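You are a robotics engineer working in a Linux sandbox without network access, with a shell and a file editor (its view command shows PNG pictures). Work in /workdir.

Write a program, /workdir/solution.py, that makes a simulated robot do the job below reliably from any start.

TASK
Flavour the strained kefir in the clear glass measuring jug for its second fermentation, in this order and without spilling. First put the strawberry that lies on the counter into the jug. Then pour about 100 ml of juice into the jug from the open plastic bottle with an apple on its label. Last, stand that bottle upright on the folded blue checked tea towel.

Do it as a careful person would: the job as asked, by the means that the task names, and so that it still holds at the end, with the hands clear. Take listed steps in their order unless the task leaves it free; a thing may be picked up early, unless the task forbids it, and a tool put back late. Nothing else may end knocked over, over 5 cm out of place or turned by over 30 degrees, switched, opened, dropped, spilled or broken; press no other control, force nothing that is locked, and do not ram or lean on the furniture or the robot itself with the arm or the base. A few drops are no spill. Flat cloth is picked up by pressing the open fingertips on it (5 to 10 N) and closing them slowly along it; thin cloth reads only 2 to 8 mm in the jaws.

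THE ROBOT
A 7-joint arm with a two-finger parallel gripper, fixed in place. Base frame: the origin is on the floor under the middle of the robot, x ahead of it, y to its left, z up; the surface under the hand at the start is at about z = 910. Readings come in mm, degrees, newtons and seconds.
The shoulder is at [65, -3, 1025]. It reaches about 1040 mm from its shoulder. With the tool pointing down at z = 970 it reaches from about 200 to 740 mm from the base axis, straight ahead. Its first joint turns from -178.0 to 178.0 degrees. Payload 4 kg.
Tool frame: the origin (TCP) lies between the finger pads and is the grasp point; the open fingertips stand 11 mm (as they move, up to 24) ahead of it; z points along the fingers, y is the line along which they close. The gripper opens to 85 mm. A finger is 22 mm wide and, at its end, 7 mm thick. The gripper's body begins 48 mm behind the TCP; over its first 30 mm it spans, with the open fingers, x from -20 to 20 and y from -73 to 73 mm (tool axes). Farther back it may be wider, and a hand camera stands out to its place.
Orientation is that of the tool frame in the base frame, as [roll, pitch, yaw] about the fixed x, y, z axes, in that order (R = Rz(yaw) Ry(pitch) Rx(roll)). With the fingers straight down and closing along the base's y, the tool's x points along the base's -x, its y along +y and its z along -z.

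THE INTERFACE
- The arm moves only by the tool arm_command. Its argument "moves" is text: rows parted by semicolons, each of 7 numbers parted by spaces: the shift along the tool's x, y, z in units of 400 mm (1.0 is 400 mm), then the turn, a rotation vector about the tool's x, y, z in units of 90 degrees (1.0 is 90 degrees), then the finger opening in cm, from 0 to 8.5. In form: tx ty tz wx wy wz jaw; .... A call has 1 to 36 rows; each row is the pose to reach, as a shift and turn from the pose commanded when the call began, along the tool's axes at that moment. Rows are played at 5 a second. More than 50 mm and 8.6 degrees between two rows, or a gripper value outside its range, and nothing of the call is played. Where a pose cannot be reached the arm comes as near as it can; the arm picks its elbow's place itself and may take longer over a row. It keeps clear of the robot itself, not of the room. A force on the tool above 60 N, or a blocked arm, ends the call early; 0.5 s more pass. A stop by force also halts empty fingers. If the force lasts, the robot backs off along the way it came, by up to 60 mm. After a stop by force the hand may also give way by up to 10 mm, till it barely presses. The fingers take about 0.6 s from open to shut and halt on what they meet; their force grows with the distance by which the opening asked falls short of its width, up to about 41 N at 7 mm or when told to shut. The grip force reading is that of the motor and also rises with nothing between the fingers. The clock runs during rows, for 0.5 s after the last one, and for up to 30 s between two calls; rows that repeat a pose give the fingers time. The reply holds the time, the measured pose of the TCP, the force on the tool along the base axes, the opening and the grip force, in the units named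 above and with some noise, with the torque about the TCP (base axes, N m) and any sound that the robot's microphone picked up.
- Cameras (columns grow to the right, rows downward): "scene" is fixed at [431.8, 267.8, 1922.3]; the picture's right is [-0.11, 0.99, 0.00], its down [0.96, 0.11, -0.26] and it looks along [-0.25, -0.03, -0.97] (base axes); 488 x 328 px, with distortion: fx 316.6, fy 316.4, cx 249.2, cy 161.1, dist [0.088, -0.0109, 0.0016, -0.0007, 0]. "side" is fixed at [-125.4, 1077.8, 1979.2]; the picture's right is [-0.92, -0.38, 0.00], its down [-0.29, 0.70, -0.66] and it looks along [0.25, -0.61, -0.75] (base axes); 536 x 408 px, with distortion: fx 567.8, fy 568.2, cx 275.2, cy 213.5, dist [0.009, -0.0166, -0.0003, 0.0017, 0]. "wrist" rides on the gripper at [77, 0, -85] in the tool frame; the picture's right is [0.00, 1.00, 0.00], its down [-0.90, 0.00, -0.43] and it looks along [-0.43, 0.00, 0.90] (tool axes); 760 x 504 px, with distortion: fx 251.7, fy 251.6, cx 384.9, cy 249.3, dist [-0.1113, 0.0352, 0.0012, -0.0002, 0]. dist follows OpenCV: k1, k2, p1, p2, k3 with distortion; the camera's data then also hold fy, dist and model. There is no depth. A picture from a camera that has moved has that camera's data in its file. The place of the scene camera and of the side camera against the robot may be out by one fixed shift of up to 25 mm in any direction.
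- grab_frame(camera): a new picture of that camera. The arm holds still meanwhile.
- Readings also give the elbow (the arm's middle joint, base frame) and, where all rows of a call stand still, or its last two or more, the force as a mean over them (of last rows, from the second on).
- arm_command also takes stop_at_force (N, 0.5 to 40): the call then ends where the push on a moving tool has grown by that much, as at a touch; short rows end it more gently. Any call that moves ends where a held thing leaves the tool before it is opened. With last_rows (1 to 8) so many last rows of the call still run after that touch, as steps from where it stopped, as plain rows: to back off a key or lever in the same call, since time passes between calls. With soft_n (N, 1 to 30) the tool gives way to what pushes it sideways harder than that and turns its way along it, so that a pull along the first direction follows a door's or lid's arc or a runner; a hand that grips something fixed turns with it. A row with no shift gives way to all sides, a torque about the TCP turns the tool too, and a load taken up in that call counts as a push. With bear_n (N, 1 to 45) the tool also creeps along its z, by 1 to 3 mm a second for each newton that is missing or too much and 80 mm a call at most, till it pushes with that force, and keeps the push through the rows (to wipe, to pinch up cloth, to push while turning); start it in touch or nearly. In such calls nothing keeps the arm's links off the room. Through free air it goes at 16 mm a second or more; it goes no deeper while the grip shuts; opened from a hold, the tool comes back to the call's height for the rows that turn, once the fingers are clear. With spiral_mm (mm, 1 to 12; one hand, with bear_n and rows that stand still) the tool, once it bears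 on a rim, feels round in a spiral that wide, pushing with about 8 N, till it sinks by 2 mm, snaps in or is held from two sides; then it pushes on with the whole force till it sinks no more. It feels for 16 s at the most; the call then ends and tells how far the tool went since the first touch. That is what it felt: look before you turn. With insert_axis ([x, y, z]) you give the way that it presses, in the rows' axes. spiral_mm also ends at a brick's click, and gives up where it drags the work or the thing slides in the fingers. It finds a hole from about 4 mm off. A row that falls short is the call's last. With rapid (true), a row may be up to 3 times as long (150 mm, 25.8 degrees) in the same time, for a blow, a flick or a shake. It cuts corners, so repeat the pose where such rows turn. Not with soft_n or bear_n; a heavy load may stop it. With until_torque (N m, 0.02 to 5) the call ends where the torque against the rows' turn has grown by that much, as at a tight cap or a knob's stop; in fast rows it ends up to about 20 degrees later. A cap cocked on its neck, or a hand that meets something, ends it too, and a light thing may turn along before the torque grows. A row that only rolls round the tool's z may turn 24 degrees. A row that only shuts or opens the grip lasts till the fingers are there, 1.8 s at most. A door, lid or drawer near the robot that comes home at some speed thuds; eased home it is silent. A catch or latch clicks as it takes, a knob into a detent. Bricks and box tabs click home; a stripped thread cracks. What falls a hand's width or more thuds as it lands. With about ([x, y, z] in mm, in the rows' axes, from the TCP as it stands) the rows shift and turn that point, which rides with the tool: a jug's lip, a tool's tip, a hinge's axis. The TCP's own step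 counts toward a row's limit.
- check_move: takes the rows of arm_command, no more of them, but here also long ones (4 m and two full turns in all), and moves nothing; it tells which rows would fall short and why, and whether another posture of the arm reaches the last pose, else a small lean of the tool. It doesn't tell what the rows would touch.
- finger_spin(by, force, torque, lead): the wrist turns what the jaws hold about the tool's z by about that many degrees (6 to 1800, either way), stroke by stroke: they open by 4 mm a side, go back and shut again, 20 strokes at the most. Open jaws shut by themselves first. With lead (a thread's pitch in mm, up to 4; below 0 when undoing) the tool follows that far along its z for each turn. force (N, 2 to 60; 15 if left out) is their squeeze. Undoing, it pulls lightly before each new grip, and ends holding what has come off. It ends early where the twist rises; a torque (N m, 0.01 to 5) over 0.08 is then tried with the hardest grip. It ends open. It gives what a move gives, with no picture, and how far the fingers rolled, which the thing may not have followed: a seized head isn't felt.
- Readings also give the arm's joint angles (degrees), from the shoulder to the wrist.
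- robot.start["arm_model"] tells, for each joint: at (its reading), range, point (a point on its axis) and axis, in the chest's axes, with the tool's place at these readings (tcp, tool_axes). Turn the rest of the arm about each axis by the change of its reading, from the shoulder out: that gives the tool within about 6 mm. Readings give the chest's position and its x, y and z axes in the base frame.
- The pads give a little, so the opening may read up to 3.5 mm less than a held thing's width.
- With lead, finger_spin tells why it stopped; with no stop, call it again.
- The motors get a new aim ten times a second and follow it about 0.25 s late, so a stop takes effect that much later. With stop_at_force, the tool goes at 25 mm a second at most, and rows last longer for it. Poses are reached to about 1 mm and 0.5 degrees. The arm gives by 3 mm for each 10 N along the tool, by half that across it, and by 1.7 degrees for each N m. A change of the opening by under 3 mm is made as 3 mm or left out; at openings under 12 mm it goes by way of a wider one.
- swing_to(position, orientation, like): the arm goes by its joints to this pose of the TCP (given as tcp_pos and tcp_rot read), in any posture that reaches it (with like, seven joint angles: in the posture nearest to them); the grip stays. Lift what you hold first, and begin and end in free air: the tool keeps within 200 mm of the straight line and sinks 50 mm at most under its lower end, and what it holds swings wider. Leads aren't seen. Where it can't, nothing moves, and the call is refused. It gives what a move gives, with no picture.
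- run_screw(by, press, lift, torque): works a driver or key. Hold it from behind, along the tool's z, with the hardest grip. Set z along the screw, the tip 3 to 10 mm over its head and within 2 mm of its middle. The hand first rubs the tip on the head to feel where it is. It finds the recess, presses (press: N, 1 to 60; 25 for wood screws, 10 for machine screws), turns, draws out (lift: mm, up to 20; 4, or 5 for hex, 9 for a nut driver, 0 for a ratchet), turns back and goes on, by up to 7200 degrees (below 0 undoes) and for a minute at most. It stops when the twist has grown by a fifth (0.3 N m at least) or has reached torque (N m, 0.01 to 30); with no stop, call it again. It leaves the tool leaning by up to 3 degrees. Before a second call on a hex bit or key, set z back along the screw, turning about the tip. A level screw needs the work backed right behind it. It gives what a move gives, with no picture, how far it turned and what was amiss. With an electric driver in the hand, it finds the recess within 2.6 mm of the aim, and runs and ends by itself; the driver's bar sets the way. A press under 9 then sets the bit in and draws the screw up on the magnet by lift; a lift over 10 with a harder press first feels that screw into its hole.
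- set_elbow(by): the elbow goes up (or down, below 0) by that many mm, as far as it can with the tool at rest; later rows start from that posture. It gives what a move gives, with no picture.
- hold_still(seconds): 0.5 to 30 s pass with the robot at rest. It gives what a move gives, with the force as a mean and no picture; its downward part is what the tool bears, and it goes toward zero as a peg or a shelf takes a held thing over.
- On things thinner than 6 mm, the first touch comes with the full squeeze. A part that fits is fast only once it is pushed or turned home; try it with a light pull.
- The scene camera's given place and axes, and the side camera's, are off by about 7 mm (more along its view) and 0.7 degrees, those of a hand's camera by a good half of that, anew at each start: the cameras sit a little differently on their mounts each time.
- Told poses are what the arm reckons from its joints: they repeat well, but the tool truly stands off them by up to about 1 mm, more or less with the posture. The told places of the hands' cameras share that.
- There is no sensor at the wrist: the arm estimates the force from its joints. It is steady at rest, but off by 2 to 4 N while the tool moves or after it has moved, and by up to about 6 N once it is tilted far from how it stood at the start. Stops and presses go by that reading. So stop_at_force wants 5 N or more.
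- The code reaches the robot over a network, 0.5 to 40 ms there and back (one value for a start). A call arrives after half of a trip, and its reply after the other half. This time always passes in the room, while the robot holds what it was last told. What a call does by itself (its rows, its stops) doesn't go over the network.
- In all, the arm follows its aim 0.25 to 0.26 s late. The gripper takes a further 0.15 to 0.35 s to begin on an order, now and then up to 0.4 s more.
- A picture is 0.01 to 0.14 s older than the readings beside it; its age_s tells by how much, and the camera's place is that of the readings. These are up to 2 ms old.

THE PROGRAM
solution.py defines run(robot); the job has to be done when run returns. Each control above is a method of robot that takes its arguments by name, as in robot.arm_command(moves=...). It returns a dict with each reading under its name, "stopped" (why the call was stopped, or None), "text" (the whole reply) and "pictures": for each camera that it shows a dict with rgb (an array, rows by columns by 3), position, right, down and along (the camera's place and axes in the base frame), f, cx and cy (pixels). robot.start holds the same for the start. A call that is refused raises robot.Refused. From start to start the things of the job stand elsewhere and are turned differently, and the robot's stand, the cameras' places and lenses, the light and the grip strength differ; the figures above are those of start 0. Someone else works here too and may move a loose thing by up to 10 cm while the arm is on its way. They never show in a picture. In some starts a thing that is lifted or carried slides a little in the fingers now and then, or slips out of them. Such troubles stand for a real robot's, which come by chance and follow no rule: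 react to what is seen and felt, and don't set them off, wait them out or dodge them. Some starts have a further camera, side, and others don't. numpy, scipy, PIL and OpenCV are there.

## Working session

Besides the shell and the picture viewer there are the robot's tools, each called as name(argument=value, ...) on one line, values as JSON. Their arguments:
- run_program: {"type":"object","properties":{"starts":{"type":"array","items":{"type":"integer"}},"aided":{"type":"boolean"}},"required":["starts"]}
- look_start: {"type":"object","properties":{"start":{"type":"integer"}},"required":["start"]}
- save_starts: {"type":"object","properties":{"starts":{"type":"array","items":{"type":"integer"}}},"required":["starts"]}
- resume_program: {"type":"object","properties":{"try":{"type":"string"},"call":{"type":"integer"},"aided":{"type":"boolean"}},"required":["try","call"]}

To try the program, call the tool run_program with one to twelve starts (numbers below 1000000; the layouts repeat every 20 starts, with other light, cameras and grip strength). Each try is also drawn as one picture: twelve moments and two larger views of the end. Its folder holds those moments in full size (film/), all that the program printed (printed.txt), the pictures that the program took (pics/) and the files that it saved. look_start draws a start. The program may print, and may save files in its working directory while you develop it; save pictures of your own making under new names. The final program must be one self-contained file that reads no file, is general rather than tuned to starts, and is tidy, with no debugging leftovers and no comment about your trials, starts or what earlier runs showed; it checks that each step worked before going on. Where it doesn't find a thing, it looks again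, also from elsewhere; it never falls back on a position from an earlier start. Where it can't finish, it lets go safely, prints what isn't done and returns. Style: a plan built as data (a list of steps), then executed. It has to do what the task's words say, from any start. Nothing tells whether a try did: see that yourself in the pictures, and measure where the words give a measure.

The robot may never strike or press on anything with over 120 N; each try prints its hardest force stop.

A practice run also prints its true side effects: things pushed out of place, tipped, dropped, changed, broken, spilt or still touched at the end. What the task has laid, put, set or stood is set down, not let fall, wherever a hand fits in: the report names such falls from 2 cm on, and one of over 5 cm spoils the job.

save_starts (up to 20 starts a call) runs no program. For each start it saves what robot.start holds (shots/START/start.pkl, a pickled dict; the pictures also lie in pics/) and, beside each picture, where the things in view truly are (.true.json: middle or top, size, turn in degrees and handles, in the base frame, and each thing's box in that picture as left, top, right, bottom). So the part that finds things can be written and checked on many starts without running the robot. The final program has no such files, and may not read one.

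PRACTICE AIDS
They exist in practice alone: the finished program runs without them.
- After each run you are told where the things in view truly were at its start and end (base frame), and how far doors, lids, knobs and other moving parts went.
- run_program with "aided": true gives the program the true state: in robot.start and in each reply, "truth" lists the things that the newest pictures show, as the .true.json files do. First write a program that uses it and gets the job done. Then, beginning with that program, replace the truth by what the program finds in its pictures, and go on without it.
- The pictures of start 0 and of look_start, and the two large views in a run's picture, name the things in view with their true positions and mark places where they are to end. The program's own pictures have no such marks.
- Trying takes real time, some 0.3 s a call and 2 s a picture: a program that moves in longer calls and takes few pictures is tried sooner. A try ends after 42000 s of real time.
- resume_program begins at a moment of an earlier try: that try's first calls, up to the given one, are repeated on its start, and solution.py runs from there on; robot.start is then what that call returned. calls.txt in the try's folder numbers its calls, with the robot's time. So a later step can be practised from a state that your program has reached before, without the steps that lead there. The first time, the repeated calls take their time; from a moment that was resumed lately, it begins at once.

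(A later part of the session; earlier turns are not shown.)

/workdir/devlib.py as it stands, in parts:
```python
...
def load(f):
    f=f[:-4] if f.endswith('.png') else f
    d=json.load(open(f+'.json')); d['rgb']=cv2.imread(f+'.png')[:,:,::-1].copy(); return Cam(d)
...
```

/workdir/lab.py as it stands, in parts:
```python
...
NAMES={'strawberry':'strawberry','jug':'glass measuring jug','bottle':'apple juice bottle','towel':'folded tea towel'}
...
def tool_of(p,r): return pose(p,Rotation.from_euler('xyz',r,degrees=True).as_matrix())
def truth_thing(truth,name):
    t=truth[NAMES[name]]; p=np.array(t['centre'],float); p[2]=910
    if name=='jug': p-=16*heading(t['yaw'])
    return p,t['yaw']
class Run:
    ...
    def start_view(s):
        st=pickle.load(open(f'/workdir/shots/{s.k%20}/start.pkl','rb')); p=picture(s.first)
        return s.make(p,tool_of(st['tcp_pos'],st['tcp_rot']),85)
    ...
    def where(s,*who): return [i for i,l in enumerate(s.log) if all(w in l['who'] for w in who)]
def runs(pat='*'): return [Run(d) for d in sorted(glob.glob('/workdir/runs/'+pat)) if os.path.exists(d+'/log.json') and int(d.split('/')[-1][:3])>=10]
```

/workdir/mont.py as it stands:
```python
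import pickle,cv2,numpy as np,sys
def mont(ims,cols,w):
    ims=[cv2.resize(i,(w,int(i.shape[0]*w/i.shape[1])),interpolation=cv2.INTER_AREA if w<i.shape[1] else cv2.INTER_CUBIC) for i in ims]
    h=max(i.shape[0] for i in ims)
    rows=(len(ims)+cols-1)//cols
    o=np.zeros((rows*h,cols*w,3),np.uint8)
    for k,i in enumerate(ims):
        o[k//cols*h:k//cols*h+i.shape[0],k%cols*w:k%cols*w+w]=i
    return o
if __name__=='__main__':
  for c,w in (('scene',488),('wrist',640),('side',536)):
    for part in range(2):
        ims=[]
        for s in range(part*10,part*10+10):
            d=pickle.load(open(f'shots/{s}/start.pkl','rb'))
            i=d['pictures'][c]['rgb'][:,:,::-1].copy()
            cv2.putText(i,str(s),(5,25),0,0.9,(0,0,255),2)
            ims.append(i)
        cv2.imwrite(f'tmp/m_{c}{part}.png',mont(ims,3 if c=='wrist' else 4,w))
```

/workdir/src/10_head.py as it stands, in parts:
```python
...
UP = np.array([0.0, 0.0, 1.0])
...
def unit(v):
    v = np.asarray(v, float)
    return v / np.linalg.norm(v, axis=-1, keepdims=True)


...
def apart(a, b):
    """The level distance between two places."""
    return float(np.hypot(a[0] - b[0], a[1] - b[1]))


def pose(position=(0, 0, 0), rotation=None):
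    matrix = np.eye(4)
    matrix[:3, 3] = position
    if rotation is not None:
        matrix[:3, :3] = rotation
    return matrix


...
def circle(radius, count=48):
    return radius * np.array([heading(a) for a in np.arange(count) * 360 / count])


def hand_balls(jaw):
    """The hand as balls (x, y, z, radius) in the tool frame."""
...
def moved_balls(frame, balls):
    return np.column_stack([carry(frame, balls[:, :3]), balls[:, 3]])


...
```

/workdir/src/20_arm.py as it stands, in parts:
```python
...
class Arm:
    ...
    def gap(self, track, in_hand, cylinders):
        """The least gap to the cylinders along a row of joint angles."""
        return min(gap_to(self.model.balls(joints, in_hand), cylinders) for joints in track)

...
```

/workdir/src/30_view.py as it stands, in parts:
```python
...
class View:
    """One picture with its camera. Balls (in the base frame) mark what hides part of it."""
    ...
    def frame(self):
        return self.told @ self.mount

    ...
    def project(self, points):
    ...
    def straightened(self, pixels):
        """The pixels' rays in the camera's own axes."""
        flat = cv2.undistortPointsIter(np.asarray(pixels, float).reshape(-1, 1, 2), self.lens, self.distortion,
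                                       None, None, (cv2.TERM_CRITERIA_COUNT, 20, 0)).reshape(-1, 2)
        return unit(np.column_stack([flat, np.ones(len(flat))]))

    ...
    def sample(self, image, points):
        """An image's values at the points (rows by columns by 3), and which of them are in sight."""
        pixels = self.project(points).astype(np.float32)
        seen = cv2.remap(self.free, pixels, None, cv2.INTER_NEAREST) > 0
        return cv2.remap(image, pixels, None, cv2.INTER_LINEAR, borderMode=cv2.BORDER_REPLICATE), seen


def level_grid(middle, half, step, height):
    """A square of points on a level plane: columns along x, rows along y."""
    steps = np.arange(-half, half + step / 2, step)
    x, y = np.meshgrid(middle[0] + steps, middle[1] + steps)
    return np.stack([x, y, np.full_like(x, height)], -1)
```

```bash
cd /workdir; cat > src/35_calib.py <<'E'

def matches(first, second, counter):
    """Pixels of two views that show the same spots of the counter's speckle."""
    grid = level_grid((first.place + second.place) / 2, 560, 2.0, counter)
    maps, sights = [], []
    for view in (first, second):
        grey, seen = view.sample(view.rgb.mean(axis=2, dtype=np.float32), grid)
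        maps.append(cv2.GaussianBlur(grey, (0, 0), 0.8) - cv2.GaussianBlur(grey, (0, 0), 5))
        sights.append(seen & (np.linalg.norm(grid - view.place, axis=2) < 1.8 * (view.place[2] - counter)))
    half, slack = 16, 14
    both = cv2.erode((sights[0] & sights[1]).astype(np.uint8), np.ones((2 * half + 9, 2 * half + 9)))
    here, there = [], []
    for row, column in itertools.product(range(half + slack, len(grid) - half - slack, 24), repeat=2):
        if not both[row, column]:
            continue
        patch, area = (image[row - size:row + size + 1, column - size:column + size + 1]
                       for image, size in zip(maps, (half, half + slack)))
        likeness = cv2.matchTemplate(area, patch, cv2.TM_CCOEFF_NORMED)
        (y, x), best = summit(likeness)
        if best > 0.65 and max(abs(x - slack), abs(y - slack)) < slack - 1:
            here.append(grid[row, column])
            there.append(grid[row, column] + 2.0 * np.array([x - slack, y - slack, 0]))
    return first.project(np.reshape(here, (-1, 3))), second.project(np.reshape(there, (-1, 3)))


def calibrate(views, counter):
    """How the camera truly sits on the hand, and the counter's height: what makes the views agree on the counter."""
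    pairs = [(first.told, first.straightened(a), second.told, second.straightened(b))
             for first, second in itertools.combinations(views, 2)
             for a, b in [matches(first, second, counter)] if len(a) > 4]

    def unpack(x):
        return pose(x[:3], Rotation.from_rotvec(x[3:6], degrees=True).as_matrix()), counter + x[6]

    def on_counter(frame, rays, height):
        rays = rays @ frame[:3, :3].T
        return frame[:2, 3] + rays[:, :2] * ((height - frame[2, 3]) / rays[:, 2:])

    def misfit(x):
        mount, height = unpack(x)
        gaps = [on_counter(first @ mount, a, height) - on_counter(second @ mount, b, height)
                for first, a, second, b in pairs]
        return np.concatenate([*(gap.ravel() for gap in gaps), np.tile(x / [4, 4, 4, 0.5, 0.5, 0.5, 1], 12)])

    fit = least_squares(misfit, np.zeros(7), loss="soft_l1")
    return unpack(least_squares(misfit, fit.x, loss="cauchy").x)

E
cat >> src/30_view.py <<'E'

def summit(image):
    """The row and column of an image's highest point, finer than its pixels, and its height."""
    peak = np.unravel_index(np.argmax(image), image.shape)
    place = np.array(peak, float)
    for axis, line in enumerate((image[:, peak[1]], image[peak[0]])):
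        if 0 < peak[axis] < len(line) - 1:
            before, top, after = line[peak[axis] - 1:peak[axis] + 2]
            place[axis] += (after - before) / (2 * (2 * top - before - after) + 1e-9)
    return place, float(image[peak])

E
python3 - <<'E'
from lab import *
np.set_printoptions(precision=2)
for r in runs():
    sv=[r.start_view()]+[r.view(i) for i in r.where('survey')]
    for name,vs in (('survey',sv),('nostart',sv[1:]),('plus',sv+[r.view(i) for i in r.where('view_from')]),('all',sv+[r.view(i) for i in r.where('view_from')+r.where('pick_berry')[1:2]+r.where('drop_berry')[:1]+r.where('grasp_bottle')[1:2]])):
        t=time.time(); m,c=calibrate(vs,910.)
        print(r.k,name,m[:3,3],Rotation.from_matrix(m[:3,:3]).as_rotvec(degrees=True),round(c,2),'%.1fs'%(time.time()-t),sum(len(matches(a,b,910.)[0]) for a,b in itertools.combinations(vs,2)))
E
```

```text
0 survey [ 0.74  1.42 -2.19] [-0.27 -0.04  0.41] 909.95 1.1s 715
0 nostart [-0.99  2.17 -1.72] [-0.24 -0.04  0.18] 909.95 0.7s 550
0 plus [ 0.44  0.66 -1.71] [-0.33 -0.01  0.41] 909.2 2.7s 1382
0 all [ 0.25  0.66 -2.  ] [-0.34 -0.01  0.39] 909.55 4.9s 1599
16 survey [ 4.33 -0.37 -0.21] [-0.26  0.03  0.17] 910.05 1.1s 662
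16 nostart [1.58 0.06 0.21] [-0.25  0.03 -0.21] 910.03 0.8s 504
16 plus [ 3.89 -0.58 -0.9 ] [-0.31  0.07  0.21] 910.89 2.9s 1241
16 all [ 3.84 -0.65 -1.03] [-0.32  0.08  0.23] 911.07 5.2s 1725
8 survey [-3.5   4.67 -5.04] [-0.12  0.36 -0.11] 909.89 1.1s 728
8 nostart [-1.74  8.88 -0.42] [-0.1   0.38  0.15] 909.98 0.7s 617
8 plus [-3.59  4.34 -5.27] [-0.15  0.37 -0.1 ] 910.08 2.7s 1288
8 all [-3.56  4.22 -5.34] [-0.16  0.37 -0.09] 910.18 4.7s 1565
```

```bash
cd /workdir; python3 - <<'E'
from lab import *
np.set_printoptions(precision=2)
def feat(rgb):
    L=np.log(rgb.astype(np.float32)+6); return np.stack([L[...,0]-L[...,1],L[...,1]-L[...,2],L.mean(-1)],-1)
ims=[]
for k in range(20):
    st=pickle.load(open(f'shots/{k}/start.pkl','rb')); p=st['pictures']['wrist']
    v=View(p,balls=moved_balls(tool_of(st['tcp_pos'],st['tcp_rot']),hand_balls(85)))
    T={t['name']:t for t in json.load(open(f'shots/{k}/pics/000_scene.true.json'))['things']}
    F=feat(v.rgb); out=[]
    P={n:truth_thing(T,n)[0] for n in NAMES}
    g,s=v.sample(F,level_grid(P['jug']+100*unit(P['jug']*[1,1,0]),130,4,910)); base=np.median(g[s],0) if s.sum()>200 else np.full(3,np.nan)
    def st_(pts,ch,q):
        g,s=v.sample(F,pts[None]); 
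        if s.mean()<.8: return '       -        '
        g=g[s]-base; o=np.argsort(g[:,ch]); return str(g[o[int(q*len(o))-2:int(q*len(o))+3]].mean(0))
    print(k,base,'berry',st_(P['strawberry']+15*UP+np.vstack([circle(4),circle(8)]),0,.6),'ring',st_(P['bottle']+217*UP+np.vstack([circle(r) for r in (14,17,20,23)]),1,.93),
      'towel',st_(P['towel']+17*UP+np.vstack([circle(r) for r in (20,40,60)]),1,.2),st_(P['towel']+17*UP+np.vstack([circle(r) for r in (20,40,60)]),1,.92),'kefir',st_(P['jug']+39*UP+np.vstack([circle(r) for r in (10,20,30)]),2,.5))
r=runs('010_start0')[0]
for i in (1,13,15,4,12,19):
    v=r.view(i); F=feat(cv2.GaussianBlur(v.rgb,(0,0),.7))-[.16,.45,0]
    ims+= [v.rgb[:,:,::-1],cv2.applyColorMap(np.clip(F[...,0]*128+128,0,255).astype(np.uint8),cv2.COLORMAP_JET),cv2.applyColorMap(np.clip(F[...,1]*128+128,0,255).astype(np.uint8),cv2.COLORMAP_JET)]
cv2.imwrite('tmp/a.png',mont(ims[:9],3,640)); cv2.imwrite('tmp/b.png',mont(ims[9:],3,640))
E
```

```text
0 [0.12 0.32 5.02] berry [ 1.35 -0.14 -0.95] ring        -         towel [-0.59 -0.82 -0.24] [-0.13 -0.32  0.53] kefir [ 0.05  0.06 -0.59]
1 [0.17 0.37 4.89] berry [ 1.13 -0.16 -0.58] ring        -         towel        -                -         kefir [ 0.06  0.05 -0.54]
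2 [0.18 0.35 4.9 ] berry [ 1.37 -0.19 -0.7 ] ring        -         towel [-0.52 -0.8  -0.1 ] [-0.18 -0.38  0.58] kefir [ 0.04  0.02 -0.45]
3 [0.14 0.36 4.9 ] berry [ 1.13 -0.13 -0.79] ring        -         towel        -                -         kefir [ 0.04  0.05 -0.58]
4 [0.17 0.38 4.73] berry [ 1.24 -0.18 -0.77] ring        -         towel [-0.54 -0.81 -0.21] [-0.16 -0.36  0.56] kefir [ 0.04  0.02 -0.44]
5 [-0.02  0.25  4.64] berry [ 1.37 -0.26 -0.89] ring        -         towel [-0.64 -0.89 -0.43] [-0.17 -0.37  0.41] kefir [ 0.08  0.06 -0.67]
6 [0.14 0.33 4.74] berry [ 1.27 -0.1  -0.75] ring        -         towel [-0.58 -0.87 -0.24] [-0.16 -0.35  0.63] kefir [ 0.05  0.07 -0.61]
7 [0.17 0.34 4.95] berry [ 1.13 -0.3  -0.45] ring        -         towel        -                -         kefir [ 0.05  0.06 -0.46]
8 [0.14 0.32 5.  ] berry [ 0.08 -0.03 -0.7 ] ring        -         towel [-0.35 -0.63  0.03] [-0.11 -0.27  0.36] kefir        -        
9 [0.19 0.38 4.73] berry [-0.11 -0.27  0.36] ring        -         towel [-0.53 -0.82 -0.23] [-0.19 -0.41  0.45] kefir [ 0.04  0.03 -0.56]
10 [0.15 0.31 4.56] berry        -         ring        -         towel [-0.58 -0.82  0.02] [-0.17 -0.34  0.81] kefir [-0.02 -0.02 -0.09]
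11 [0.17 0.35 4.75] berry [ 0.78 -0.26 -0.31] ring        -         towel [-0.36 -0.66  0.05] [-0.17 -0.38  0.58] kefir        -        
12 [0.18 0.4  4.86] berry [ 1.28 -0.29 -0.73] ring        -         towel [-0.53 -0.81 -0.14] [-0.19 -0.42  0.51] kefir [ 0.02 -0.02 -0.49]
13 [0.16 0.41 4.73] berry        -         ring        -         towel        -                -         kefir [ 0.06  0.04 -0.48]
14 [0.21 0.36 4.9 ] berry        -         ring        -         towel [-0.49 -0.8  -0.31] [-0.18 -0.37  0.51] kefir [ 0.01 -0.05 -0.43]
15 [0.19 0.4  4.8 ] berry [ 0.32 -0.03 -0.17] ring        -         towel [-0.55 -0.84 -0.42] [-0.17 -0.38  0.37] kefir [ 0.03  0.   -0.51]
16 [0.17 0.32 4.7 ] berry [ 1.4  -0.17 -0.79] ring        -         towel [-0.59 -0.86 -0.29] [-0.16 -0.34  0.51] kefir [ 0.01 -0.02 -0.45]
17 [0.24 0.44 4.64] berry [ 1.11 -0.31 -0.62] ring        -         towel [-0.44 -0.77 -0.19] [-0.17 -0.39  0.52] kefir [ 0.06  0.07 -0.52]
18 [0.21 0.38 4.78] berry        -         ring        -         towel [-0.51 -0.8  -0.22] [-0.17 -0.37  0.49] kefir [ 0.02 -0.02 -0.38]
19 [0.18 0.37 4.71] berry [ 1.47 -0.12 -0.96] ring        -         towel [-0.56 -0.83 -0.12] [-0.18 -0.38  0.63] kefir [ 0.04  0.03 -0.48]
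```

View /workdir/tmp/a.png

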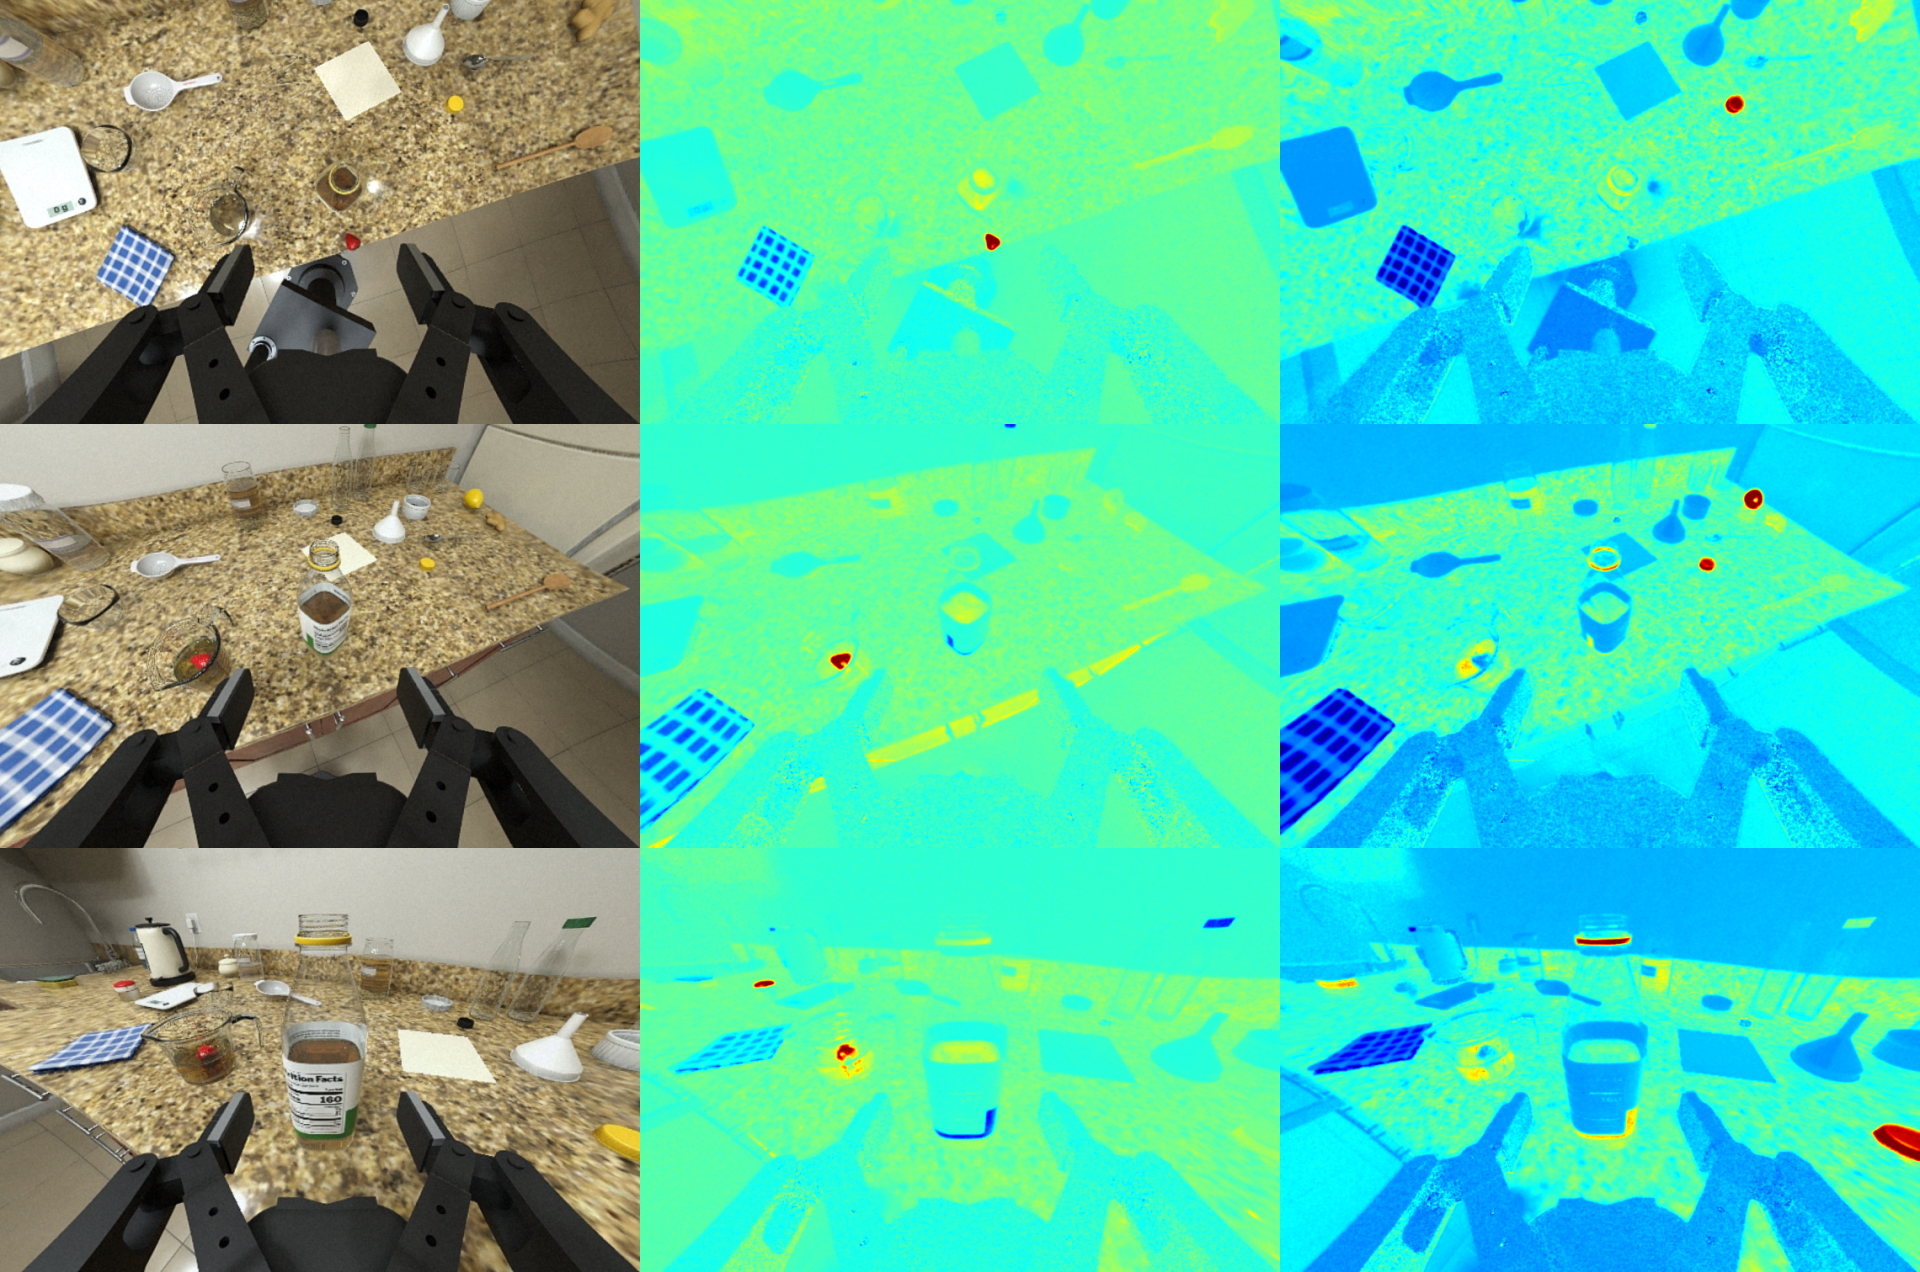

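```bash
cd /workdir; python3 - <<'E'
from lab import *
ims=[];ims2=[]
for r in runs():
    r.mount,c=calibrate([r.start_view()]+[r.view(i) for i in r.where('survey')],910.)
    J=truth_thing(r.log[0]['truth'],'jug')[0]
    sv=sorted(r.where('survey'),key=lambda i:apart(r.view(i).place,J))[:2]
    for i in sv+r.where('drop_berry')[:2]+r.where('drop_berry')[3:4]+r.where('pour')[:2]:
        v=r.view(i)
        for z,rad,L in ((96,(55,60),ims),(39,(46,),ims2)):
            im,s=v.sample(v.rgb,level_grid(J,100,.75,910+z)); im=im[:,:,::-1].copy(); im[~s]//=2
            for R in rad:
                for p in circle(R,24): cv2.circle(im,tuple(np.round((p[:2]+100)/.75).astype(int)),1,(255,0,0),-1)
            L.append(im[::-1])
cv2.imwrite('tmp/a.png',mont(ims,7,268)); cv2.imwrite('tmp/b.png',mont(ims2,7,268))
cv2.imwrite('tmp/a.png',np.vstack([cv2.imread('tmp/a.png'),cv2.imread('tmp/b.png')]))
E
```

```text
(no output)
```

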